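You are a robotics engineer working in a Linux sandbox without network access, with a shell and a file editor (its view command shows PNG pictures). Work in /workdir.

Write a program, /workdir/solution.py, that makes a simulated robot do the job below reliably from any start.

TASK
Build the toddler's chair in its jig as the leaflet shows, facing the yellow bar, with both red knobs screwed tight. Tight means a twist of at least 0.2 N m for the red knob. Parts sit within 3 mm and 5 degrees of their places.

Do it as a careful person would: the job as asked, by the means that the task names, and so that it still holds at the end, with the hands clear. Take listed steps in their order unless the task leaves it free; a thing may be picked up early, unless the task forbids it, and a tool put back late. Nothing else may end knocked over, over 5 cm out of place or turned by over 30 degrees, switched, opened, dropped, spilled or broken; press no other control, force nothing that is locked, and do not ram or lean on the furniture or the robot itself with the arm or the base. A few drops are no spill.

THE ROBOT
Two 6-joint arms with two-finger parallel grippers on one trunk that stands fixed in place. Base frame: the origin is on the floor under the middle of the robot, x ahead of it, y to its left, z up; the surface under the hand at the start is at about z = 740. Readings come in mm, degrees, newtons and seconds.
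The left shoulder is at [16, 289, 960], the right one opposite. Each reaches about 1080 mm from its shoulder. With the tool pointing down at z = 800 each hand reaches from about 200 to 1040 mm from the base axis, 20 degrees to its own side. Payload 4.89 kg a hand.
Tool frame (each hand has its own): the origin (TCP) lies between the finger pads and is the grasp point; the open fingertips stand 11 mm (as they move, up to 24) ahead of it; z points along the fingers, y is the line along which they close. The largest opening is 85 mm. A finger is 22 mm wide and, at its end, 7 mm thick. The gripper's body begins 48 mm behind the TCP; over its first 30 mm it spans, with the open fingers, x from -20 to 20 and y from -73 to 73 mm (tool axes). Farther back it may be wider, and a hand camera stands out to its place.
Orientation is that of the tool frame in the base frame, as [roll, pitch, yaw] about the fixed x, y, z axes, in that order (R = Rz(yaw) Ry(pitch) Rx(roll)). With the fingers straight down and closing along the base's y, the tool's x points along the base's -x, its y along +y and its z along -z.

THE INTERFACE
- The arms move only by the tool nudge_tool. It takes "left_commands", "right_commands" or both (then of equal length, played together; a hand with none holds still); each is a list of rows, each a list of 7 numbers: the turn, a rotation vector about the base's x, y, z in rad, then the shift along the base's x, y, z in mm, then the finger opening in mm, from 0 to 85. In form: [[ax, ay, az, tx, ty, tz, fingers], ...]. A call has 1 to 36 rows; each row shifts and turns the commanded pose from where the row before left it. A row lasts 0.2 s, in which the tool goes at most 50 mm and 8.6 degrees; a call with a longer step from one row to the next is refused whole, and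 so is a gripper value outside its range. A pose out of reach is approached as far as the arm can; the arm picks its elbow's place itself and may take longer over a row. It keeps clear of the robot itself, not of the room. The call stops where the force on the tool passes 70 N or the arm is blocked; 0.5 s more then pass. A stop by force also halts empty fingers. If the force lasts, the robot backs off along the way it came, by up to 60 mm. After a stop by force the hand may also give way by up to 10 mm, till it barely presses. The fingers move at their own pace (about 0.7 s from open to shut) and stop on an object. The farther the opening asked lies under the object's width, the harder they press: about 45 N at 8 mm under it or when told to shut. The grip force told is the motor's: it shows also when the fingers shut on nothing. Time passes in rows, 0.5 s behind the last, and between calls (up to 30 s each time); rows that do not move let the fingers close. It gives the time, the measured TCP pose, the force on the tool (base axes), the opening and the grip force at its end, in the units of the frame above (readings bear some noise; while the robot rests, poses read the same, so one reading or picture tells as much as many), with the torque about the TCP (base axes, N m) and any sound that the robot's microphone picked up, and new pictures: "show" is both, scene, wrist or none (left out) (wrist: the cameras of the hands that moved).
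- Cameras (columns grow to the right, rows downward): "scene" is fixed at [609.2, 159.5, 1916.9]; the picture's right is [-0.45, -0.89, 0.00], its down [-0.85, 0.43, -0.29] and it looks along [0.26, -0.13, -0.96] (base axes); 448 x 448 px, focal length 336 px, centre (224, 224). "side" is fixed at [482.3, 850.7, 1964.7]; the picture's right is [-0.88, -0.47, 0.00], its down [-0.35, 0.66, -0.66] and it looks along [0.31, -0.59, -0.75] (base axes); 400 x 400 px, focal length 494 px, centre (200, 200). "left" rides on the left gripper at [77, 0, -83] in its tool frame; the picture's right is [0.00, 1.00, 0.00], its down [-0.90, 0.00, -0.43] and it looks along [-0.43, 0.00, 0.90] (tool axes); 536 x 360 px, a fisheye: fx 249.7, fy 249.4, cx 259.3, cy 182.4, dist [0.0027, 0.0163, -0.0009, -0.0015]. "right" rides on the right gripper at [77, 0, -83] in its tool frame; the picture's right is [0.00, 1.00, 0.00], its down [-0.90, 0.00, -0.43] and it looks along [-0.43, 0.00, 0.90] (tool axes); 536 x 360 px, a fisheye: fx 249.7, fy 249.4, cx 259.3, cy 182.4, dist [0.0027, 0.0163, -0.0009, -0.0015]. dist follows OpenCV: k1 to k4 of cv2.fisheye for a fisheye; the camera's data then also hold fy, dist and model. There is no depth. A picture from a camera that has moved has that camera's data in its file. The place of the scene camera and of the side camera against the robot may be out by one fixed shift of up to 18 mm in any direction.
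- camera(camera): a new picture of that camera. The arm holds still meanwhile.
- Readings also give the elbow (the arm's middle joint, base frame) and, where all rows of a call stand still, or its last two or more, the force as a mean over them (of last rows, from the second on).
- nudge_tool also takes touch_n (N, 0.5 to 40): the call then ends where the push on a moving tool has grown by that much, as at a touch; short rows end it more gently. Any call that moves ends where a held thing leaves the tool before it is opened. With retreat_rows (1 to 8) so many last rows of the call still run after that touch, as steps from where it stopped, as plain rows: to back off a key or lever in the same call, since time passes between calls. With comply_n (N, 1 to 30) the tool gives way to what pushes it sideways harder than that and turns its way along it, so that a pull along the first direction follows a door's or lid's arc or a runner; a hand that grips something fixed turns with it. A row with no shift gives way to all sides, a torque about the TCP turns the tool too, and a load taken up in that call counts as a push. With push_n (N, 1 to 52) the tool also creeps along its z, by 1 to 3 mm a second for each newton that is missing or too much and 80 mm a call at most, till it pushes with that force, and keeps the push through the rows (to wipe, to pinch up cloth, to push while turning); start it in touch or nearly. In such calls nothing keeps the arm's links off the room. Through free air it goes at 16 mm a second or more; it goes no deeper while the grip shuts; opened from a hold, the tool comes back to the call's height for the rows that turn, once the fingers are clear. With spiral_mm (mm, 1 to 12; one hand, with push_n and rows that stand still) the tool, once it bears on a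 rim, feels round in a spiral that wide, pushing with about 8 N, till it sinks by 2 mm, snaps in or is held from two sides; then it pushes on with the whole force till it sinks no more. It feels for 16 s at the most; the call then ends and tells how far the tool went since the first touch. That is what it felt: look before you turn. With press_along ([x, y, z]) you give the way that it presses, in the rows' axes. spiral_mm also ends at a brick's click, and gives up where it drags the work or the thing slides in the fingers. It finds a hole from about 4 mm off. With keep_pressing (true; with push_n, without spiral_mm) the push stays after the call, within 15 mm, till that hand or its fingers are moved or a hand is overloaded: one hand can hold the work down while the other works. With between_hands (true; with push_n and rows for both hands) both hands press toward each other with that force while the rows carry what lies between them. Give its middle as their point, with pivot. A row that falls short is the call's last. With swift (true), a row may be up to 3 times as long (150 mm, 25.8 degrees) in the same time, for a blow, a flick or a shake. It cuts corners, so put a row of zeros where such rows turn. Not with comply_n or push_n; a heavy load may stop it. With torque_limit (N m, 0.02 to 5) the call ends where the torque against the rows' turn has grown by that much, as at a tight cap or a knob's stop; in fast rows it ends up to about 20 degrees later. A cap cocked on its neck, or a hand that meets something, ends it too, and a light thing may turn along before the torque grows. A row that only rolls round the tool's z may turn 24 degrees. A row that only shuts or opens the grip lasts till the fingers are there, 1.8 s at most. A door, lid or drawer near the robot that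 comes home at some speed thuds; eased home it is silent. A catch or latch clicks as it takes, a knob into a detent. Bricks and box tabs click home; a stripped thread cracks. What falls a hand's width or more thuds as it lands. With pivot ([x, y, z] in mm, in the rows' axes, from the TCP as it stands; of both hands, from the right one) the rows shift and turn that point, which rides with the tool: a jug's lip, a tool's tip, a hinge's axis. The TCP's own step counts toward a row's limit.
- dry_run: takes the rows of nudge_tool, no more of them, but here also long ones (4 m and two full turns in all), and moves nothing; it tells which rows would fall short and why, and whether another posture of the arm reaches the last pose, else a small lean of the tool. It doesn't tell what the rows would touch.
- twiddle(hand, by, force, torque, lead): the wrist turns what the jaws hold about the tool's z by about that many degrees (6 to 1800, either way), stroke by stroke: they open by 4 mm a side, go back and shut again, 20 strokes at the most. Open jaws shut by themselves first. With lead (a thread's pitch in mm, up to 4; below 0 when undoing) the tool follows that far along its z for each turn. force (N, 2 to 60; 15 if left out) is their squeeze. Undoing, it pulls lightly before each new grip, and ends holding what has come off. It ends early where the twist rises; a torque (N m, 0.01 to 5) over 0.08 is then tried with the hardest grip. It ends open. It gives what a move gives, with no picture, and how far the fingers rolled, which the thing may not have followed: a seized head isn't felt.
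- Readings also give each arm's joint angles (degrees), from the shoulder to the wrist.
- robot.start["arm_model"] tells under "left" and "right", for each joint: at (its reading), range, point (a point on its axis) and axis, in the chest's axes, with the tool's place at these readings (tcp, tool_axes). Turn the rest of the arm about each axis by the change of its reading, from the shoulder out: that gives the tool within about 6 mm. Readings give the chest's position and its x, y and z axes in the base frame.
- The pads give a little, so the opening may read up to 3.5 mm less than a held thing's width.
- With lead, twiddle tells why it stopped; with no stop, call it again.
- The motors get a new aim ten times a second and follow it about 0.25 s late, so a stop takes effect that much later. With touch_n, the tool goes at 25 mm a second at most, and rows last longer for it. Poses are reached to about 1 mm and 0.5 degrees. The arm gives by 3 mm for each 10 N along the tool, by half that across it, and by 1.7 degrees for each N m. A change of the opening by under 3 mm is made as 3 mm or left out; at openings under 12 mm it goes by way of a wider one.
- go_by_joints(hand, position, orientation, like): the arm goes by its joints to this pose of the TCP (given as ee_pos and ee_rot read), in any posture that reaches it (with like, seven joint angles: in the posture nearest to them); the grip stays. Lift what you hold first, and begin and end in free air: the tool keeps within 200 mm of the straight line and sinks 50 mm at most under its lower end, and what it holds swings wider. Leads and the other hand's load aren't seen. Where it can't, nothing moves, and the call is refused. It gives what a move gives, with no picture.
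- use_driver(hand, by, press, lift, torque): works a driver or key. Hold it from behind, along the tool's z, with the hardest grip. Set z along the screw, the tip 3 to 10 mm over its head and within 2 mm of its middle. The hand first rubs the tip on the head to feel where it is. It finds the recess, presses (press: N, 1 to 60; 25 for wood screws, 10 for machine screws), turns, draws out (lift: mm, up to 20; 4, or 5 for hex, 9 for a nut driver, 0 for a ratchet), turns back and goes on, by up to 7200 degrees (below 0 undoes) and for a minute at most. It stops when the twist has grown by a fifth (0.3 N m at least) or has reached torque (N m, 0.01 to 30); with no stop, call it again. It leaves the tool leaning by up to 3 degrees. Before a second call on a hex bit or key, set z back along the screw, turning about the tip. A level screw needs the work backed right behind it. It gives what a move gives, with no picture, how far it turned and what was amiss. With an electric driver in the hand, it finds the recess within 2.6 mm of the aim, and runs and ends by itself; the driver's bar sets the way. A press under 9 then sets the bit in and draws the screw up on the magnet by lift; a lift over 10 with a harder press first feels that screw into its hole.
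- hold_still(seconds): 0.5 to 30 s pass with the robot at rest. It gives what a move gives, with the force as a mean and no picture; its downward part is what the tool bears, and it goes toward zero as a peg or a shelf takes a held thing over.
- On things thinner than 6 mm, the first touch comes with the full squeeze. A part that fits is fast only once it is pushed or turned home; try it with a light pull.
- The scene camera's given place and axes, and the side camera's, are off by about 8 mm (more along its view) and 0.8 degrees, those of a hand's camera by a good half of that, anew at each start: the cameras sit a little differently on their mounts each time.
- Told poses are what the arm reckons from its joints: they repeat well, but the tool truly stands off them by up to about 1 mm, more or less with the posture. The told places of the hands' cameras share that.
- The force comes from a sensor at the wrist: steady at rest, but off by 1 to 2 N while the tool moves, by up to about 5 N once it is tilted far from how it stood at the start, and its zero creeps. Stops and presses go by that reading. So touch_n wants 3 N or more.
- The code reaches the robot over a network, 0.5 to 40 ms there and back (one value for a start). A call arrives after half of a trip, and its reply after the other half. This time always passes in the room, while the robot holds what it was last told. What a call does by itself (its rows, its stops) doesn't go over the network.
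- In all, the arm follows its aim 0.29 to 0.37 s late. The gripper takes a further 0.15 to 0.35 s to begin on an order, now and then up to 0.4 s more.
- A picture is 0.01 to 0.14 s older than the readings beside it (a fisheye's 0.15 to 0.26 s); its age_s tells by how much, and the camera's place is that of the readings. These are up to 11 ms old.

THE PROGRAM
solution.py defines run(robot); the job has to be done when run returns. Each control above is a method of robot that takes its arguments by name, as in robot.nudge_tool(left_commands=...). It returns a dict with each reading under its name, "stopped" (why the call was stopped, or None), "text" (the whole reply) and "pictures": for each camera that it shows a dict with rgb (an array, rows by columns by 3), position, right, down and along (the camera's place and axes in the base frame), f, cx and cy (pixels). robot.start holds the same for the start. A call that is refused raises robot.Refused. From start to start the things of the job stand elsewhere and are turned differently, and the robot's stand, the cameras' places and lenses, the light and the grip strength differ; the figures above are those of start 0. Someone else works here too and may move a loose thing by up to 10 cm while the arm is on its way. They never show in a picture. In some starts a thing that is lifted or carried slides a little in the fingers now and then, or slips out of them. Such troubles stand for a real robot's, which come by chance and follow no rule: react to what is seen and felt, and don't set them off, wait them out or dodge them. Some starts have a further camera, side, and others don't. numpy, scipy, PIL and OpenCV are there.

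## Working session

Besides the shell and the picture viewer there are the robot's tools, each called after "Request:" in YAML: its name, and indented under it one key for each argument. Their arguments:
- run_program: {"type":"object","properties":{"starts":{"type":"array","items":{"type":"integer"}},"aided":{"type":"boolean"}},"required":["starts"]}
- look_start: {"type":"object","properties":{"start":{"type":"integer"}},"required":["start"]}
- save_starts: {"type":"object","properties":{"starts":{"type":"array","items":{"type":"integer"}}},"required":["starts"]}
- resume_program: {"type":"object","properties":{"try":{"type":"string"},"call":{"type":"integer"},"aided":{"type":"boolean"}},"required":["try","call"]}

Start 0 reads:
time: 0.0
left_ee_pos: [549.7, 113.5, 1068.0]
left_ee_rot: [-179.9, 0.0, -179.9]
left_contact_force: [0.0, 0.0, 0.0]
left_ft_torque: [0.0, 0.0, 0.0]
left_finger_gap: 85.2
left_finger_force: 0.1
left_joint angles: [18.6, 10.2, 0.0, 89.8, 100.1, 89.9, 18.7]
left_elbow: [129.0, 389.0, 1378.1]
right_ee_pos: [587.0, -482.9, 1002.6]
right_ee_rot: [-180.0, 0.1, -180.0]
right_contact_force: [0.0, 0.0, 0.0]
right_ft_torque: [0.0, 0.0, 0.0]
right_finger_gap: 85.2
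right_finger_force: 0.0
right_joint angles: [-21.5, 6.3, 0.0, 104.3, 110.6, 90.0, -21.4]
right_elbow: [106.0, -430.0, 1382.1]
chest position: [-0.1, 0.1, 960.1]
chest axes: [[1.0, 0.0, 0.0], [0.0, 1.0, 0.0], [0.0, 0.0, 1.0]]
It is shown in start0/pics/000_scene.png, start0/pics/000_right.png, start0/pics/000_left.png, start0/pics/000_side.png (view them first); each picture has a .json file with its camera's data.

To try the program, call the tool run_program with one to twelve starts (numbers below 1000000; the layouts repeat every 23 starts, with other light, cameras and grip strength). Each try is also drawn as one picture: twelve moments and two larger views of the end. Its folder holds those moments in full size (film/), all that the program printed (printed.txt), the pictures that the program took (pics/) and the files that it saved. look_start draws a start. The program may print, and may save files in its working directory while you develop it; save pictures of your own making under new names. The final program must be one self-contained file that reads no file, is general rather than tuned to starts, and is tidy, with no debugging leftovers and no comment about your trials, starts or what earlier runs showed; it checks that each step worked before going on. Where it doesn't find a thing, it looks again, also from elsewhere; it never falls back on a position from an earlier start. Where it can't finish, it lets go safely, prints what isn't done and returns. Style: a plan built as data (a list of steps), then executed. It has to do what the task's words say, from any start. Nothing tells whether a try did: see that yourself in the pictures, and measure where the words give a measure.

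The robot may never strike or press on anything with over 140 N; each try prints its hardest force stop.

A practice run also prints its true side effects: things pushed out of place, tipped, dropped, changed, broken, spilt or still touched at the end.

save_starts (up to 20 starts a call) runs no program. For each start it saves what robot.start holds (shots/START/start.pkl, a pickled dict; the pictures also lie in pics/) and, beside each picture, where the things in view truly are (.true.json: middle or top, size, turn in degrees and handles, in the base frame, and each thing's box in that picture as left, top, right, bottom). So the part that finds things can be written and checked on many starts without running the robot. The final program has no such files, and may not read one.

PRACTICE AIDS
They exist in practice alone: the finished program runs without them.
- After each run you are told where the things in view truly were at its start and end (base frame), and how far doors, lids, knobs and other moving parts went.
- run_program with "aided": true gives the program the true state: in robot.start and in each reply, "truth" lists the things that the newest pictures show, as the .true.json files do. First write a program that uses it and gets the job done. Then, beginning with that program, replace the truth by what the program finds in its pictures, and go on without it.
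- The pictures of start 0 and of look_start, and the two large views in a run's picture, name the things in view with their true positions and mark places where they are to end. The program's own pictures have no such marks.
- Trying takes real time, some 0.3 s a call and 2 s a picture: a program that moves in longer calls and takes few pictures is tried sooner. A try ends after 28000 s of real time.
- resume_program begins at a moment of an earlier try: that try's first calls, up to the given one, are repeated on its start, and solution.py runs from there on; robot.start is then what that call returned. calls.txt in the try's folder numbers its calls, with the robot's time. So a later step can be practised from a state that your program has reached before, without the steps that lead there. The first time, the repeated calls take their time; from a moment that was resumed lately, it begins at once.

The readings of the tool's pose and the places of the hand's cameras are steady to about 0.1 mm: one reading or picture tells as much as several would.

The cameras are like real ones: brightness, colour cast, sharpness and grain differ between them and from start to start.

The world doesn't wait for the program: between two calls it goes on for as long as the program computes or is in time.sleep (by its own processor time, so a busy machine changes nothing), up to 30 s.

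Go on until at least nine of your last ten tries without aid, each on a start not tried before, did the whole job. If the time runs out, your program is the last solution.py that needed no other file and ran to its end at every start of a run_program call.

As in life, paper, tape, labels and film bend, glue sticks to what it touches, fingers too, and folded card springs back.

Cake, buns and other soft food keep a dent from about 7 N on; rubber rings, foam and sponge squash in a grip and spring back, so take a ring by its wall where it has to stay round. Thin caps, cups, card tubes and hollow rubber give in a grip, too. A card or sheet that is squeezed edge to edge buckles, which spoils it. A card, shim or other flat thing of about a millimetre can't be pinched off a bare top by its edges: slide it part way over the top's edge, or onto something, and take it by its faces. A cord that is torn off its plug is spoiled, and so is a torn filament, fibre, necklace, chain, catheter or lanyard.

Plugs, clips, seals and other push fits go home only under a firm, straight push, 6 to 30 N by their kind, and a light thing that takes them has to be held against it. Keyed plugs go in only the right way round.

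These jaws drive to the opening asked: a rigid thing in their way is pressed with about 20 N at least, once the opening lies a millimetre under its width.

```bash
cd /workdir; ls -laR . | head -50; cat start0/pics/*.json; nproc; free -g; python3 --version
```

```text
.:
total 16
drwxr-xr-x  4 agent agent 4096 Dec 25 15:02 .
drwxr-xr-x 22 root  root  4096 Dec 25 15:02 ..
drwxr-xr-x  2 agent agent 4096 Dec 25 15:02 pics
drwxr-xr-x  3 agent agent 4096 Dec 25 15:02 start0

./pics:
total 8
drwxr-xr-x 2 agent agent 4096 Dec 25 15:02 .
drwxr-xr-x 4 agent agent 4096 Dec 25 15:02 ..

./start0:
total 12
drwxr-xr-x 3 agent agent 4096 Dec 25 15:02 .
drwxr-xr-x 4 agent agent 4096 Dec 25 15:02 ..
drwxr-xr-x 2 agent agent 4096 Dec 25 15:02 pics

./start0/pics:
total 1116
drwxr-xr-x 2 agent agent   4096 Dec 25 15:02 .
drwxr-xr-x 3 agent agent   4096 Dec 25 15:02 ..
-rw-r--r-- 1 agent agent    271 Jan  1  1970 000_left.json
-rw-r--r-- 1 agent agent 275757 Jan  1  1970 000_left.png
-rw-r--r-- 1 agent agent    272 Jan  1  1970 000_right.json
-rw-r--r-- 1 agent agent 281296 Jan  1  1970 000_right.png
-rw-r--r-- 1 agent agent    197 Jan  1  1970 000_scene.json
-rw-r--r-- 1 agent agent 288483 Jan  1  1970 000_scene.png
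-rw-r--r-- 1 agent agent    196 Jan  1  1970 000_side.json
-rw-r--r-- 1 agent agent 264209 Jan  1  1970 000_side.png
{"position": [472.6, 114.6, 1151.3], "right": [0.0001, 1.0, -0.0016], "down": [0.9016, 0.0006, 0.4324], "along": [0.4324, -0.0015, -0.9016], "f": 249.7, "cx": 259.3, "cy": 182.4, "fy": 249.4, "dist": [0.0027, 0.0163, -0.0009, -0.0015], "model": "fisheye", "age_s": 0.223}{"position": [510.1, -482.5, 1086.3], "right": [0.0018, 1.0, 0.0002], "down": [0.9017, -0.0017, 0.4324], "along": [0.4324, -0.0006, -0.9017], "f": 249.7, "cx": 259.3, "cy": 182.4, "fy": 249.4, "dist": [0.0027, 0.0163, -0.0009, -0.0015], "model": "fisheye", "age_s": 0.182}{"position": [609.2, 159.5, 1916.9], "right": [-0.4537, -0.8912, 0.0], "down": [-0.8521, 0.4338, -0.2928], "along": [0.2609, -0.1328, -0.9562], "f": 335.5, "cx": 224.0, "cy": 224.0, "age_s": 0.043}{"position": [482.3, 850.7, 1964.7], "right": [-0.882, -0.4712, 0.0], "down": [-0.3525, 0.6598, -0.6636], "along": [0.3127, -0.5853, -0.7481], "f": 494.1, "cx": 200.0, "cy": 200.0, "age_s": 0.078}2
               total        used        free      shared  buff/cache   available
Mem:               3           0           3           0           0           3
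Swap:              0           0           0
Python 3.13.15
```

View /workdir/start0/pics/000_scene.png

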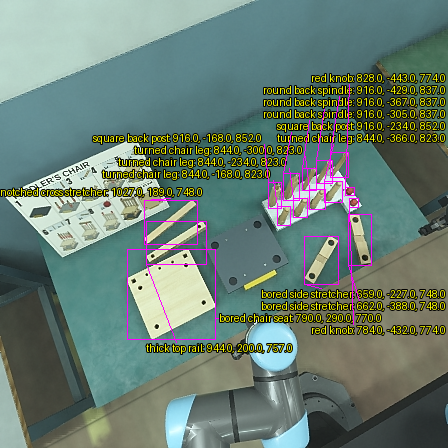

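View /workdir/start0/pics/000_right.png

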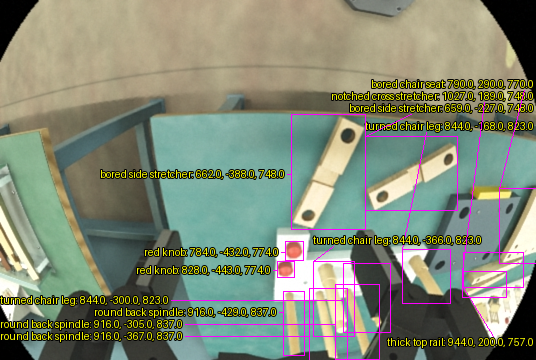

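View /workdir/start0/pics/000_left.png

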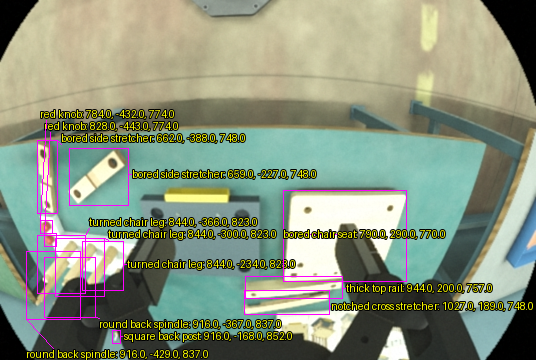

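View /workdir/start0/pics/000_side.png

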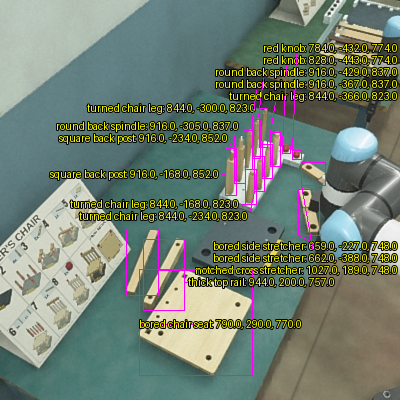

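Request:
save_starts:
  starts: [0,1,2,3,4,5,6,7,8,9,10,11,12,13,14,15,16,17,18,19]

```text
shots/0: start.pkl, pics/000_scene.true.json, pics/000_right.true.json, pics/000_left.true.json, pics/000_side.true.json
shots/1: start.pkl, pics/000_scene.true.json, pics/000_right.true.json, pics/000_left.true.json, pics/000_side.true.json
shots/2: start.pkl, pics/000_scene.true.json, pics/000_right.true.json, pics/000_left.true.json, pics/000_side.true.json
shots/3: start.pkl, pics/000_scene.true.json, pics/000_right.true.json, pics/000_left.true.json, pics/000_side.true.json
shots/4: start.pkl, pics/000_scene.true.json, pics/000_right.true.json, pics/000_left.true.json, pics/000_side.true.json
shots/5: start.pkl, pics/000_scene.true.json, pics/000_right.true.json, pics/000_left.true.json, pics/000_side.true.json
shots/6: start.pkl, pics/000_scene.true.json, pics/000_right.true.json, pics/000_left.true.json, pics/000_side.true.json
shots/7: start.pkl, pics/000_scene.true.json, pics/000_right.true.json, pics/000_left.true.json, pics/000_side.true.json
shots/8: start.pkl, pics/000_scene.true.json, pics/000_right.true.json, pics/000_left.true.json, pics/000_side.true.json
shots/9: start.pkl, pics/000_scene.true.json, pics/000_right.true.json, pics/000_left.true.json, pics/000_side.true.json
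shots/10: start.pkl, pics/000_scene.true.json, pics/000_right.true.json, pics/000_left.true.json, pics/000_side.true.json
shots/11: start.pkl, pics/000_scene.true.json, pics/000_right.true.json, pics/000_left.true.json, pics/000_side.true.json
shots/12: start.pkl, pics/000_scene.true.json, pics/000_right.true.json, pics/000_left.true.json, pics/000_side.true.json
shots/13: start.pkl, pics/000_scene.true.json, pics/000_right.true.json, pics/000_left.true.json, pics/000_side.true.json
shots/14: start.pkl, pics/000_scene.true.json, pics/000_right.true.json, pics/000_left.true.json, pics/000_side.true.json
shots/15: start.pkl, pics/000_scene.true.json, pics/000_right.true.json, pics/000_left.true.json, pics/000_side.true.json
shots/16: start.pkl, pics/000_scene.true.json, pics/000_right.true.json, pics/000_left.true.json, pics/000_side.true.json
shots/17: start.pkl, pics/000_scene.true.json, pics/000_right.true.json, pics/000_left.true.json, pics/000_side.true.json
shots/18: start.pkl, pics/000_scene.true.json, pics/000_right.true.json, pics/000_left.true.json, pics/000_side.true.json
shots/19: start.pkl, pics/000_scene.true.json, pics/000_right.true.json, pics/000_left.true.json, pics/000_side.true.json
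```

Request:
save_starts:
  starts: [20,21,22,23,24,25,26,27,28,29,30,31,32,33,34,35,36,37,38,39]

```text
shots/20: start.pkl, pics/000_scene.true.json, pics/000_right.true.json, pics/000_left.true.json, pics/000_side.true.json
shots/21: start.pkl, pics/000_scene.true.json, pics/000_right.true.json, pics/000_left.true.json, pics/000_side.true.json
shots/22: start.pkl, pics/000_scene.true.json, pics/000_right.true.json, pics/000_left.true.json, pics/000_side.true.json
shots/23: start.pkl, pics/000_scene.true.json, pics/000_right.true.json, pics/000_left.true.json, pics/000_side.true.json
shots/24: start.pkl, pics/000_scene.true.json, pics/000_right.true.json, pics/000_left.true.json, pics/000_side.true.json
shots/25: start.pkl, pics/000_scene.true.json, pics/000_right.true.json, pics/000_left.true.json, pics/000_side.true.json
shots/26: start.pkl, pics/000_scene.true.json, pics/000_right.true.json, pics/000_left.true.json, pics/000_side.true.json
shots/27: start.pkl, pics/000_scene.true.json, pics/000_right.true.json, pics/000_left.true.json, pics/000_side.true.json
shots/28: start.pkl, pics/000_scene.true.json, pics/000_right.true.json, pics/000_left.true.json, pics/000_side.true.json
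shots/29: start.pkl, pics/000_scene.true.json, pics/000_right.true.json, pics/000_left.true.json, pics/000_side.true.json
shots/30: start.pkl, pics/000_scene.true.json, pics/000_right.true.json, pics/000_left.true.json, pics/000_side.true.json
shots/31: start.pkl, pics/000_scene.true.json, pics/000_right.true.json, pics/000_left.true.json, pics/000_side.true.json
shots/32: start.pkl, pics/000_scene.true.json, pics/000_right.true.json, pics/000_left.true.json, pics/000_side.true.json
shots/33: start.pkl, pics/000_scene.true.json, pics/000_right.true.json, pics/000_left.true.json, pics/000_side.true.json
shots/34: start.pkl, pics/000_scene.true.json, pics/000_right.true.json, pics/000_left.true.json, pics/000_side.true.json
shots/35: start.pkl, pics/000_scene.true.json, pics/000_right.true.json, pics/000_left.true.json, pics/000_side.true.json
shots/36: start.pkl, pics/000_scene.true.json, pics/000_right.true.json, pics/000_left.true.json, pics/000_side.true.json
shots/37: start.pkl, pics/000_scene.true.json, pics/000_right.true.json, pics/000_left.true.json, pics/000_side.true.json
shots/38: start.pkl, pics/000_scene.true.json, pics/000_right.true.json, pics/000_left.true.json, pics/000_side.true.json
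shots/39: start.pkl, pics/000_scene.true.json, pics/000_right.true.json, pics/000_left.true.json, pics/000_side.true.json
```

```bash
cd /workdir; ls -R shots/0; cat shots/0/pics/000_scene.true.json; python3 -c "
import pickle
s=pickle.load(open('shots/0/start.pkl','rb'))
for k,v in s.items():
    if k=='pictures':
        for c,p in v.items(): print(c,{kk:(vv if kk!='rgb' else vv.shape) for kk,vv in p.items()})
    else: print(k,v)
"; pip list 2>/dev/null
```

```text
shots/0:
pics
start.pkl

shots/0/pics:
000_left.json
000_left.png
000_left.true.json
000_right.json
000_right.png
000_right.true.json
000_scene.json
000_scene.png
000_scene.true.json
000_side.json
000_side.png
000_side.true.json
{"time_s": 0.0, "things": [{"name": "turned chair leg", "centre": [844.0, -168.0, 823.0], "size": [28.0, 28.0, 150.0], "yaw": -90.0, "tilt": 0, "foot_top_z": [748.0, 898.0], "box": [277, 206, 290, 225]}, {"name": "turned chair leg", "centre": [844.0, -234.0, 823.0], "size": [28.0, 28.0, 150.0], "yaw": -90.0, "tilt": 0, "foot_top_z": [748.0, 898.0], "box": [293, 198, 307, 217]}, {"name": "turned chair leg", "centre": [844.0, -300.0, 823.0], "size": [28.0, 28.0, 150.0], "yaw": -90.0, "tilt": 0, "foot_top_z": [748.0, 898.0], "box": [309, 189, 325, 209]}, {"name": "turned chair leg", "centre": [844.0, -366.0, 823.0], "size": [28.0, 28.0, 150.0], "yaw": -90.0, "tilt": 0, "foot_top_z": [748.0, 898.0], "box": [324, 181, 342, 202]}, {"name": "bored side stretcher", "centre": [659.0, -227.0, 748.0], "size": [180.0, 36.0, 16.0], "yaw": -60.0, "tilt": 0, "foot_top_z": [740.0, 756.0], "box": [304, 236, 338, 284]}, {"name": "bored side stretcher", "centre": [662.0, -388.0, 748.0], "size": [180.0, 36.0, 16.0], "yaw": -20.0, "tilt": 0, "foot_top_z": [740.0, 756.0], "box": [348, 214, 371, 265]},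 {"name": "notched cross stretcher", "centre": [1027.0, 189.0, 748.0], "size": [226.0, 24.0, 16.0], "yaw": -75.0, "tilt": 0, "foot_top_z": [740.0, 756.0], "box": [144, 200, 197, 244]}, {"name": "bored chair seat", "centre": [790.0, 290.0, 770.0], "size": [232.0, 220.0, 16.0], "yaw": -90.0, "tilt": 0, "foot_top_z": [762.0, 778.0], "box": [127, 249, 215, 339]}, {"name": "square back post", "centre": [916.0, -168.0, 852.0], "size": [22.0, 22.0, 211.0], "yaw": -90.0, "tilt": 0, "foot_top_z": [747.0, 958.0], "box": [268, 182, 281, 208]}, {"name": "square back post", "centre": [916.0, -234.0, 852.0], "size": [22.0, 22.0, 211.0], "yaw": -90.0, "tilt": 0, "foot_top_z": [747.0, 958.0], "box": [283, 173, 299, 200]}, {"name": "round back spindle", "centre": [916.0, -305.0, 837.0], "size": [18.0, 18.0, 180.0], "yaw": -90.0, "tilt": 0, "foot_top_z": [747.0, 927.0], "box": [302, 168, 316, 190]}, {"name": "round back spindle", "centre": [916.0, -367.0, 837.0], "size": [18.0, 18.0, 180.0], "yaw": -90.0, "tilt": 0, "foot_top_z": [747.0, 927.0], "box": [316, 160, 332, 183]}, {"name": "round back spindle", "centre": [916.0, -429.0, 837.0], "size": [18.0, 18.0, 180.0], "yaw": -90.0, "tilt": 0, "foot_top_z": [747.0, 927.0], "box": [330, 152, 348, 177]}, {"name": "thick top rail", "centre": [944.0, 200.0, 757.0], "size": [232.0, 24.0, 34.0], "yaw": -83.0, "tilt": 0, "foot_top_z": [740.0, 774.0], "box": [146, 221, 206, 264]}, {"name": "red knob", "centre": [828.0, -443.0, 774.0], "size": [27.0, 27.0, 25.0], "yaw": -89.0, "tilt": 0, "foot_top_z": [762.0, 787.0], "box": [345, 187, 354, 195]}, {"name": "red knob", "centre": [784.0, -432.0, 774.0], "size": [27.0, 27.0, 25.0], "yaw": -90.0, "tilt": 0, "foot_top_z": [762.0, 787.0], "box": [349, 198, 358, 207]}]}stopped None
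text time: 0.0
left_ee_pos: [549.7, 113.5, 1068.0]
left_ee_rot: [-179.9, 0.0, -179.9]
left_contact_force: [0.0, 0.0, 0.0]
left_ft_torque: [0.0, 0.0, 0.0]
left_finger_gap: 85.2
left_finger_force: 0.1
left_joint angles: [18.6, 10.2, 0.0, 89.8, 100.1, 89.9, 18.7]
left_elbow: [129.0, 389.0, 1378.1]
right_ee_pos: [587.0, -482.9, 1002.6]
right_ee_rot: [-180.0, 0.1, -180.0]
right_contact_force: [0.0, 0.0, 0.0]
right_ft_torque: [0.0, 0.0, 0.0]
right_finger_gap: 85.2
right_finger_force: 0.0
right_joint angles: [-21.5, 6.3, 0.0, 104.3, 110.6, 90.0, -21.4]
right_elbow: [106.0, -430.0, 1382.1]
chest position: [-0.1, 0.1, 960.1]
chest axes: [[1.0, 0.0, 0.0], [0.0, 1.0, 0.0], [0.0, 0.0, 1.0]]
time 0.0
left_ee_pos [549.7, 113.5, 1068.0]
left_ee_rot [-179.9, 0.0, -179.9]
left_contact_force [0.0, 0.0, 0.0]
left_ft_torque [0.0, 0.0, 0.0]
left_finger_gap 85.2
left_finger_force 0.1
left_joint angles [18.6, 10.2, 0.0, 89.8, 100.1, 89.9, 18.7]
left_elbow [129.0, 389.0, 1378.1]
right_ee_pos [587.0, -482.9, 1002.6]
right_ee_rot [-180.0, 0.1, -180.0]
right_contact_force [0.0, 0.0, 0.0]
right_ft_torque [0.0, 0.0, 0.0]
right_finger_gap 85.2
right_finger_force 0.0
right_joint angles [-21.5, 6.3, 0.0, 104.3, 110.6, 90.0, -21.4]
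right_elbow [106.0, -430.0, 1382.1]
chest position [-0.1, 0.1, 960.1]
chest axes [[1.0, 0.0, 0.0], [0.0, 1.0, 0.0], [0.0, 0.0, 1.0]]
scene {'position': array([ 609.2,  159.5, 1916.9]), 'right': array([-0.4537, -0.8912,  0.    ]), 'down': array([-0.8521,  0.4338, -0.2928]), 'along': array([ 0.2609, -0.1328, -0.9562]), 'f': 335.5, 'cx': 224.0, 'cy': 224.0, 'age_s': 0.043, 'rgb': (448, 448, 3)}
right {'position': array([ 510.1, -482.5, 1086.3]), 'right': array([1.8e-03, 1.0e+00, 2.0e-04]), 'down': array([ 0.9017, -0.0017,  0.4324]), 'along': array([ 4.324e-01, -6.000e-04, -9.017e-01]), 'f': 249.7, 'cx': 259.3, 'cy': 182.4, 'fy': 249.4, 'dist': array([ 0.0027,  0.0163, -0.0009, -0.0015]), 'model': 'fisheye', 'age_s': 0.182, 'rgb': (360, 536, 3)}
left {'position': array([ 472.6,  114.6, 1151.3]), 'right': array([ 1.0e-04,  1.0e+00, -1.6e-03]), 'down': array([9.016e-01, 6.000e-04, 4.324e-01]), 'along': array([ 0.4324, -0.0015, -0.9016]), 'f': 249.7, 'cx': 259.3, 'cy': 182.4, 'fy': 249.4, 'dist': array([ 0.0027,  0.0163, -0.0009, -0.0015]), 'model': 'fisheye', 'age_s': 0.223, 'rgb': (360, 536, 3)}
side {'position': array([ 482.3,  850.7, 1964.7]), 'right': array([-0.882 , -0.4712,  0.    ]), 'down': array([-0.3525,  0.6598, -0.6636]), 'along': array([ 0.3127, -0.5853, -0.7481]), 'f': 494.1, 'cx': 200.0, 'cy': 200.0, 'age_s': 0.078, 'rgb': (400, 400, 3)}
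arm_model {'left': {'at': [18.61, 10.25, 0.0, 89.8, 100.12, 89.93, 18.67], 'range': [[-170.0, 170.0], [-95.0, 112.0], [0.0, 0.0], [2.0, 164.0], [-66.0, 273.0], [-170.0, 170.0], [-175.0, 175.0]], 'point': [[60.0, 420.0, 0.0], [16.0, 289.2, 0.0], [16.0, 289.2, 0.0], [129.4, 389.2, 418.2], [495.2, 266.1, 349.8], [454.7, 145.7, 349.8], [549.6, 113.7, 250.0]], 'axis': [[0.0, 0.0, -1.0], [0.3191, 0.9477, 0.0], [0.0, 0.0, 0.0], [0.3191, 0.9477, 0.0], [-0.3191, -0.9477, 0.0], [0.9477, -0.3191, 0.0012], [-0.0008, 0.0015, 1.0]], 'slides': [False, False, False, False, False, False, False], 'tcp': [549.7, 113.4, 107.9], 'tool_axes': [[-1.0, -0.0011, -0.0008], [-0.0011, 1.0, -0.0015], [0.0008, -0.0015, -1.0]]}, 'right': {'at': [-21.45, 6.25, 0.0, 104.34, 110.64, 89.97, -21.42], 'range': [[-170.0, 170.0], [-95.0, 112.0], [0.0, 0.0], [2.0, 164.0], [-66.0, 273.0], [-170.0, 170.0], [-175.0, 175.0]], 'point': [[60.0, -420.0, 0.0], [110.5, -291.6, 0.0], [110.5, -291.6, 0.0], [105.6, -430.4, 422.5], [447.2, -564.6, 284.6], [493.6, -446.4, 284.6], [586.8, -483.0, 184.7]], 'axis': [[0.0, 0.0, 1.0], [0.3657, 0.9307, 0.0], [0.0, 0.0, 0.0], [0.3657, 0.9307, 0.0], [-0.3657, -0.9307, 0.0], [-0.9307, 0.3657, -0.0008], [0.0009, 0.0001, -1.0]], 'slides': [False, False, False, False, False, False, False], 'tcp': [586.9, -482.9, 42.6], 'tool_axes': [[-1.0, 0.0006, -0.0009], [0.0006, 1.0, 0.0001], [0.0009, 0.0001, -1.0]]}}
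```

View /workdir/v/scene.png

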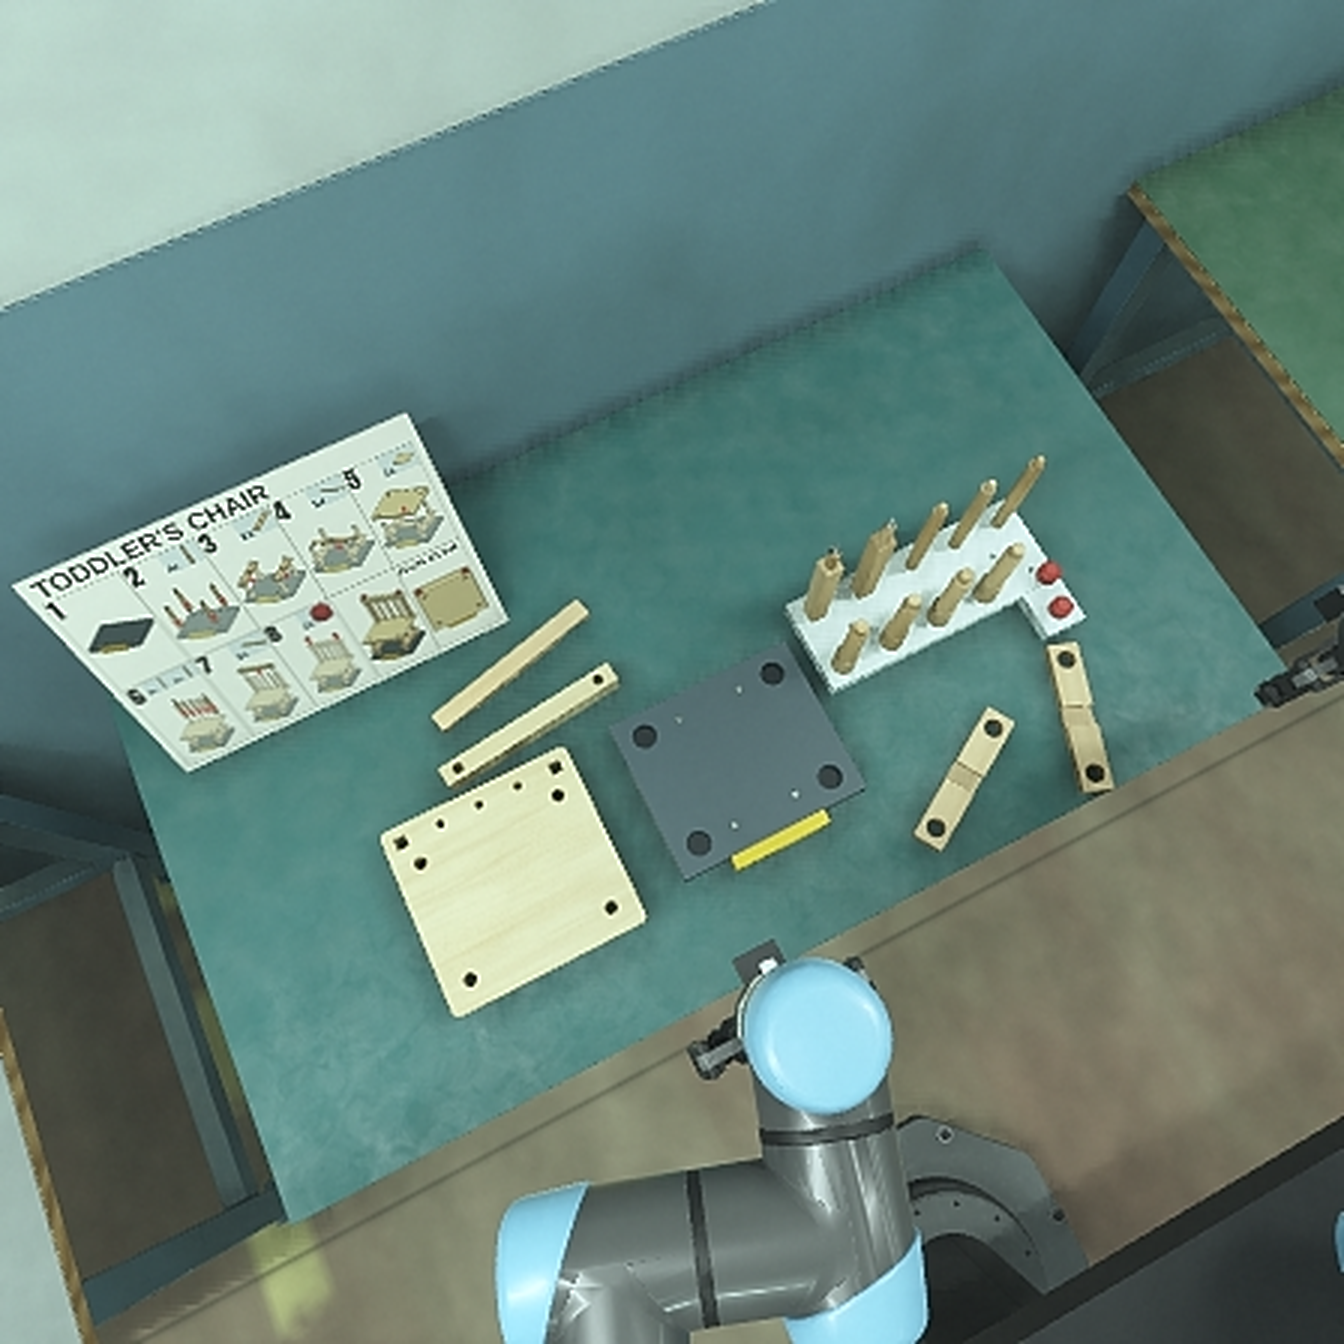

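View /workdir/v/side.png

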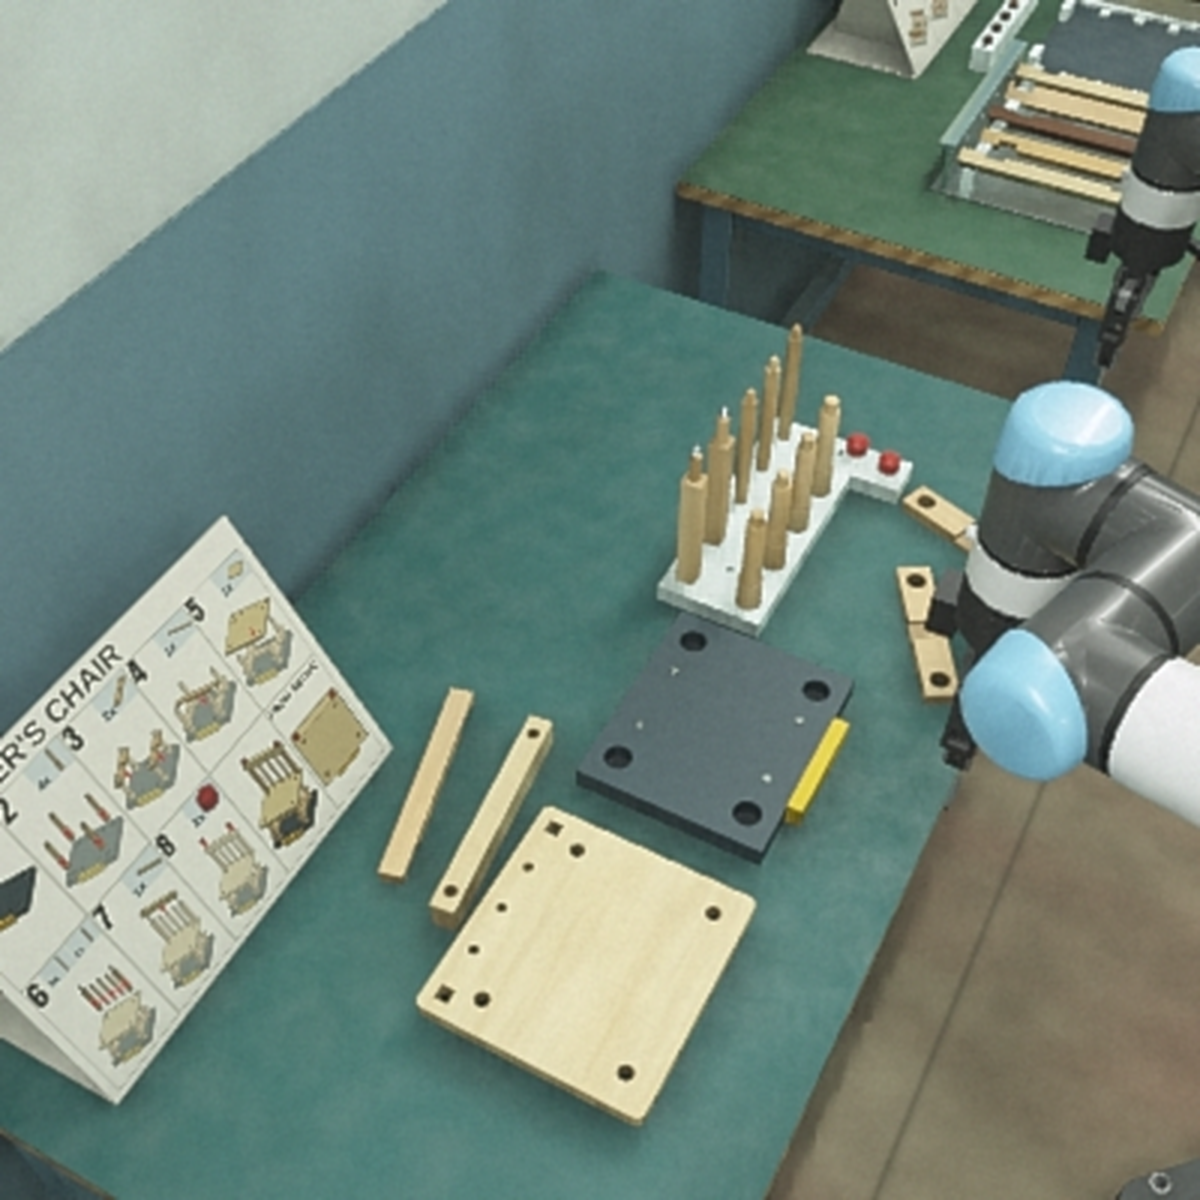

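```bash
cd /workdir; python3 -c "
from PIL import Image, ImageDraw
for k,rng in enumerate([range(0,12),range(12,24)]):
    W=Image.new('RGB',(448*4,448*3))
    for i,s in enumerate(rng):
        im=Image.open(f'shots/{s}/pics/000_scene.png').convert('RGB'); ImageDraw.Draw(im).text((5,5),str(s),fill=(255,0,0))
        W.paste(im,(448*(i%4),448*(i//4)))
    W.save(f'v/m{k}.png')
"
python3 -c "
import json,pickle
for s in range(0,25):
    d={}
    for c in ['scene','side','left','right']:
        try: t=json.load(open(f'shots/{s}/pics/000_{c}.true.json'))['things']
        except: continue
        for x in t: d[(x['name'],tuple(x['centre']))]=x
    st=pickle.load(open(f'shots/{s}/start.pkl','rb'))
    print('==',s,len(d),list(st['pictures']),st['left_ee_pos'],st['right_ee_pos'],st['chest position'])
    if s<5 or s>22:
      for k,x in sorted(d.items()): print('   ',x['name'],x['centre'],x['size'],x['yaw'],x['tilt'])
"
```

```text
== 0 16 ['scene', 'right', 'left', 'side'] [549.7, 113.5, 1068.0] [587.0, -482.9, 1002.6] [-0.1, 0.1, 960.1]
    bored chair seat [790.0, 290.0, 770.0] [232.0, 220.0, 16.0] -90.0 0
    bored side stretcher [659.0, -227.0, 748.0] [180.0, 36.0, 16.0] -60.0 0
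    bored side stretcher [662.0, -388.0, 748.0] [180.0, 36.0, 16.0] -20.0 0
    notched cross stretcher [1027.0, 189.0, 748.0] [226.0, 24.0, 16.0] -75.0 0
    red knob [784.0, -432.0, 774.0] [27.0, 27.0, 25.0] -90.0 0
    red knob [828.0, -443.0, 774.0] [27.0, 27.0, 25.0] -89.0 0
    round back spindle [916.0, -429.0, 837.0] [18.0, 18.0, 180.0] -90.0 0
    round back spindle [916.0, -367.0, 837.0] [18.0, 18.0, 180.0] -90.0 0
    round back spindle [916.0, -305.0, 837.0] [18.0, 18.0, 180.0] -90.0 0
    square back post [916.0, -234.0, 852.0] [22.0, 22.0, 211.0] -90.0 0
    square back post [916.0, -168.0, 852.0] [22.0, 22.0, 211.0] -90.0 0
    thick top rail [944.0, 200.0, 757.0] [232.0, 24.0, 34.0] -83.0 0
    turned chair leg [844.0, -366.0, 823.0] [28.0, 28.0, 150.0] -90.0 0
    turned chair leg [844.0, -300.0, 823.0] [28.0, 28.0, 150.0] -90.0 0
    turned chair leg [844.0, -234.0, 823.0] [28.0, 28.0, 150.0] -90.0 0
    turned chair leg [844.0, -168.0, 823.0] [28.0, 28.0, 150.0] -90.0 0
== 1 16 ['scene', 'right', 'left', 'side'] [614.0, 61.2, 1029.8] [532.5, -416.9, 1034.0] [-0.1, -0.0, 959.9]
    bored chair seat [790.0, 290.0, 770.0] [232.0, 220.0, 16.0] -90.0 0
    bored side stretcher [676.0, -239.0, 748.0] [180.0, 36.0, 16.0] -94.0 0
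    bored side stretcher [774.0, -240.0, 748.0] [180.0, 36.0, 16.0] -84.0 0
    notched cross stretcher [1032.0, 314.0, 748.0] [226.0, 24.0, 16.0] -91.0 0
    red knob [820.0, -418.0, 774.0] [27.0, 27.0, 25.0] -90.0 0
    red knob [868.0, -431.0, 774.0] [27.0, 27.0, 25.0] -68.0 0
    round back spindle [916.0, -429.0, 837.0] [18.0, 18.0, 180.0] -90.0 0
    round back spindle [916.0, -367.0, 837.0] [18.0, 18.0, 180.0] -90.0 0
    round back spindle [916.0, -305.0, 837.0] [18.0, 18.0, 180.0] -90.0 0
    square back post [916.0, -234.0, 852.0] [22.0, 22.0, 211.0] -90.0 0
    square back post [916.0, -168.0, 852.0] [22.0, 22.0, 211.0] -90.0 0
    thick top rail [961.0, 232.0, 757.0] [232.0, 24.0, 34.0] -102.0 0
    turned chair leg [844.0, -366.0, 823.0] [28.0, 28.0, 150.0] -90.0 0
    turned chair leg [844.0, -300.0, 823.0] [28.0, 28.0, 150.0] -90.0 0
    turned chair leg [844.0, -234.0, 823.0] [28.0, 28.0, 150.0] -90.0 0
    turned chair leg [844.0, -168.0, 823.0] [28.0, 28.0, 150.0] -90.0 0
== 2 16 ['scene', 'right', 'left', 'side'] [693.2, 269.9, 1023.9] [628.1, -405.9, 1016.8] [-0.1, -0.2, 960.1]
    bored chair seat [790.0, 390.0, 770.0] [232.0, 220.0, 16.0] -90.0 0
    bored side stretcher [655.0, -133.0, 748.0] [180.0, 36.0, 16.0] 88.0 0
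    bored side stretcher [724.0, -185.0, 748.0] [180.0, 36.0, 16.0] -92.0 0
    notched cross stretcher [1051.0, 385.0, 748.0] [226.0, 24.0, 16.0] -87.0 0
    red knob [809.0, -333.0, 774.0] [27.0, 27.0, 25.0] -94.0 0
    red knob [860.0, -311.0, 774.0] [27.0, 27.0, 25.0] -89.0 0
    round back spindle [916.0, -329.0, 837.0] [18.0, 18.0, 180.0] -90.0 0
    round back spindle [916.0, -267.0, 837.0] [18.0, 18.0, 180.0] -90.0 0
    round back spindle [916.0, -205.0, 837.0] [18.0, 18.0, 180.0] -90.0 0
    square back post [916.0, -134.0, 852.0] [22.0, 22.0, 211.0] -90.0 0
    square back post [916.0, -68.0, 852.0] [22.0, 22.0, 211.0] -90.0 0
    thick top rail [958.0, 414.0, 757.0] [232.0, 24.0, 34.0] -79.0 0
    turned chair leg [844.0, -266.0, 823.0] [28.0, 28.0, 150.0] -90.0 0
    turned chair leg [844.0, -200.0, 823.0] [28.0, 28.0, 150.0] -90.0 0
    turned chair leg [844.0, -134.0, 823.0] [28.0, 28.0, 150.0] -90.0 0
    turned chair leg [844.0, -68.0, 823.0] [28.0, 28.0, 150.0] -90.0 0
== 3 16 ['scene', 'right', 'left', 'side'] [662.0, 198.6, 1053.3] [574.9, -425.6, 1106.6] [0.0, -0.0, 960.0]
    bored chair seat [790.0, 340.0, 770.0] [232.0, 220.0, 16.0] -90.0 0
    bored side stretcher [645.0, -287.0, 748.0] [180.0, 36.0, 16.0] 105.0 0
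    bored side stretcher [727.0, -233.0, 748.0] [180.0, 36.0, 16.0] -88.0 0
    notched cross stretcher [1040.0, 367.0, 748.0] [226.0, 24.0, 16.0] -93.0 0
    red knob [784.0, -382.0, 774.0] [27.0, 27.0, 25.0] -90.0 0
    red knob [844.0, -382.0, 774.0] [27.0, 27.0, 25.0] -90.0 0
    round back spindle [916.0, -379.0, 837.0] [18.0, 18.0, 180.0] -90.0 0
    round back spindle [916.0, -317.0, 837.0] [18.0, 18.0, 180.0] -90.0 0
    round back spindle [916.0, -255.0, 837.0] [18.0, 18.0, 180.0] -90.0 0
    square back post [916.0, -184.0, 852.0] [22.0, 22.0, 211.0] -90.0 0
    square back post [916.0, -118.0, 852.0] [22.0, 22.0, 211.0] -90.0 0
    thick top rail [948.0, 297.0, 757.0] [232.0, 24.0, 34.0] -99.0 0
    turned chair leg [844.0, -316.0, 823.0] [28.0, 28.0, 150.0] -90.0 0
    turned chair leg [844.0, -250.0, 823.0] [28.0, 28.0, 150.0] -90.0 0
    turned chair leg [844.0, -184.0, 823.0] [28.0, 28.0, 150.0] -90.0 0
    turned chair leg [844.0, -118.0, 823.0] [28.0, 28.0, 150.0] -90.0 0
== 4 16 ['scene', 'right', 'left', 'side'] [552.5, 97.3, 1094.0] [524.6, -356.0, 1010.9] [0.0, -0.1, 960.0]
    bored chair seat [790.0, 340.0, 770.0] [232.0, 220.0, 16.0] -90.0 0
    bored side stretcher [646.0, 61.0, 748.0] [180.0, 36.0, 16.0] 93.0 0
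    bored side stretcher [696.0, -213.0, 748.0] [180.0, 36.0, 16.0] -61.0 0
    notched cross stretcher [1031.0, 398.0, 748.0] [226.0, 24.0, 16.0] 98.0 0
    red knob [807.0, -390.0, 774.0] [27.0, 27.0, 25.0] -79.0 0
    red knob [865.0, -364.0, 774.0] [27.0, 27.0, 25.0] -91.0 0
    round back spindle [916.0, -379.0, 837.0] [18.0, 18.0, 180.0] -90.0 0
    round back spindle [916.0, -317.0, 837.0] [18.0, 18.0, 180.0] -90.0 0
    round back spindle [916.0, -255.0, 837.0] [18.0, 18.0, 180.0] -90.0 0
    square back post [916.0, -184.0, 852.0] [22.0, 22.0, 211.0] -90.0 0
    square back post [916.0, -118.0, 852.0] [22.0, 22.0, 211.0] -90.0 0
    thick top rail [1046.0, 18.0, 757.0] [232.0, 24.0, 34.0] 173.0 0
    turned chair leg [844.0, -316.0, 823.0] [28.0, 28.0, 150.0] -90.0 0
    turned chair leg [844.0, -250.0, 823.0] [28.0, 28.0, 150.0] -90.0 0
    turned chair leg [844.0, -184.0, 823.0] [28.0, 28.0, 150.0] -90.0 0
    turned chair leg [844.0, -118.0, 823.0] [28.0, 28.0, 150.0] -90.0 0
== 5 16 ['scene', 'right', 'left', 'side'] [530.4, 182.7, 1000.9] [636.2, -482.5, 1073.0] [-0.1, 0.0, 960.2]
== 6 16 ['scene', 'right', 'left', 'side'] [506.5, 240.7, 1081.0] [613.2, -350.4, 1109.4] [-0.1, 0.0, 960.1]
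== 7 16 ['scene', 'right', 'left', 'side'] [548.1, 118.9, 1025.1] [559.9, -372.7, 1039.0] [0.0, -0.2, 959.9]
== 8 16 ['scene', 'right', 'left', 'side'] [589.9, 129.8, 1064.2] [585.1, -418.4, 1091.1] [-0.1, -0.2, 959.8]
== 9 16 ['scene', 'right', 'left', 'side'] [559.1, 41.0, 1063.3] [535.7, -493.1, 1064.8] [-0.1, 0.0, 959.9]
== 10 16 ['scene', 'right', 'left', 'side'] [556.3, 68.9, 1089.6] [592.9, -474.7, 1094.0] [0.0, -0.0, 960.0]
== 11 16 ['scene', 'right', 'left', 'side'] [635.2, 131.0, 1008.5] [582.6, -462.3, 1008.5] [-0.1, 0.1, 960.1]
== 12 16 ['scene', 'right', 'left', 'side'] [659.2, 164.0, 1022.8] [621.9, -433.8, 1058.9] [-0.0, -0.0, 959.9]
== 13 16 ['scene', 'right', 'left', 'side'] [641.5, 230.5, 1065.3] [569.0, -290.1, 1099.3] [-0.2, 0.2, 959.9]
== 14 16 ['scene', 'right', 'left', 'side'] [644.4, 58.8, 1010.8] [485.7, -485.8, 1101.8] [0.1, 0.0, 960.0]
== 15 16 ['scene', 'right', 'left', 'side'] [540.6, 147.8, 1034.3] [567.2, -481.2, 1034.1] [0.1, -0.1, 960.1]
== 16 16 ['scene', 'right', 'left', 'side'] [549.9, 109.3, 1038.0] [675.7, -342.3, 999.5] [-0.1, -0.1, 959.9]
== 17 16 ['scene', 'right', 'left', 'side'] [540.6, 148.2, 1107.8] [652.3, -407.4, 1107.1] [-0.0, 0.1, 960.2]
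== 18 16 ['scene', 'right', 'left', 'side'] [542.5, 141.0, 1074.5] [599.5, -301.4, 1022.0] [-0.1, 0.0, 959.9]
== 19 16 ['scene', 'right', 'left', 'side'] [526.7, 190.8, 1080.5] [564.6, -257.1, 1076.2] [-0.0, -0.1, 960.2]
== 20 16 ['scene', 'right', 'left', 'side'] [546.6, 125.9, 1056.1] [640.1, -422.5, 1056.7] [0.2, 0.0, 959.8]
== 21 16 ['scene', 'right', 'left', 'side'] [585.4, 203.5, 1075.6] [659.1, -374.2, 1084.3] [-0.0, 0.1, 959.9]
== 22 16 ['scene', 'right', 'left', 'side'] [616.2, 195.2, 1009.3] [528.6, -273.8, 1072.3] [-0.1, -0.0, 960.1]
== 23 16 ['scene', 'right', 'left', 'side'] [559.0, 39.6, 1064.7] [576.1, -346.5, 1069.3] [-0.0, -0.1, 960.0]
    bored chair seat [790.0, 290.0, 770.0] [232.0, 220.0, 16.0] -90.0 0
    bored side stretcher [659.0, -227.0, 748.0] [180.0, 36.0, 16.0] -60.0 0
    bored side stretcher [662.0, -388.0, 748.0] [180.0, 36.0, 16.0] -20.0 0
    notched cross stretcher [1027.0, 189.0, 748.0] [226.0, 24.0, 16.0] -75.0 0
    red knob [784.0, -432.0, 774.0] [27.0, 27.0, 25.0] -90.0 0
    red knob [828.0, -443.0, 774.0] [27.0, 27.0, 25.0] -89.0 0
    round back spindle [916.0, -429.0, 837.0] [18.0, 18.0, 180.0] -90.0 0
    round back spindle [916.0, -367.0, 837.0] [18.0, 18.0, 180.0] -90.0 0
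    round back spindle [916.0, -305.0, 837.0] [18.0, 18.0, 180.0] -90.0 0
    square back post [916.0, -234.0, 852.0] [22.0, 22.0, 211.0] -90.0 0
    square back post [916.0, -168.0, 852.0] [22.0, 22.0, 211.0] -90.0 0
    thick top rail [944.0, 200.0, 757.0] [232.0, 24.0, 34.0] -83.0 0
    turned chair leg [844.0, -366.0, 823.0] [28.0, 28.0, 150.0] -90.0 0
    turned chair leg [844.0, -300.0, 823.0] [28.0, 28.0, 150.0] -90.0 0
    turned chair leg [844.0, -234.0, 823.0] [28.0, 28.0, 150.0] -90.0 0
    turned chair leg [844.0, -168.0, 823.0] [28.0, 28.0, 150.0] -90.0 0
== 24 16 ['scene', 'right', 'left', 'side'] [555.3, 75.3, 1020.1] [542.7, -450.3, 1042.7] [-0.1, -0.0, 960.0]
    bored chair seat [790.0, 290.0, 770.0] [232.0, 220.0, 16.0] -90.0 0
    bored side stretcher [676.0, -239.0, 748.0] [180.0, 36.0, 16.0] -94.0 0
    bored side stretcher [774.0, -240.0, 748.0] [180.0, 36.0, 16.0] -84.0 0
    notched cross stretcher [1032.0, 314.0, 748.0] [226.0, 24.0, 16.0] -91.0 0
    red knob [820.0, -418.0, 774.0] [27.0, 27.0, 25.0] -90.0 0
    red knob [868.0, -431.0, 774.0] [27.0, 27.0, 25.0] -68.0 0
    round back spindle [916.0, -429.0, 837.0] [18.0, 18.0, 180.0] -90.0 0
    round back spindle [916.0, -367.0, 837.0] [18.0, 18.0, 180.0] -90.0 0
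    round back spindle [916.0, -305.0, 837.0] [18.0, 18.0, 180.0] -90.0 0
    square back post [916.0, -234.0, 852.0] [22.0, 22.0, 211.0] -90.0 0
    square back post [916.0, -168.0, 852.0] [22.0, 22.0, 211.0] -90.0 0
    thick top rail [961.0, 232.0, 757.0] [232.0, 24.0, 34.0] -102.0 0
    turned chair leg [844.0, -366.0, 823.0] [28.0, 28.0, 150.0] -90.0 0
    turned chair leg [844.0, -300.0, 823.0] [28.0, 28.0, 150.0] -90.0 0
    turned chair leg [844.0, -234.0, 823.0] [28.0, 28.0, 150.0] -90.0 0
    turned chair leg [844.0, -168.0, 823.0] [28.0, 28.0, 150.0] -90.0 0
```

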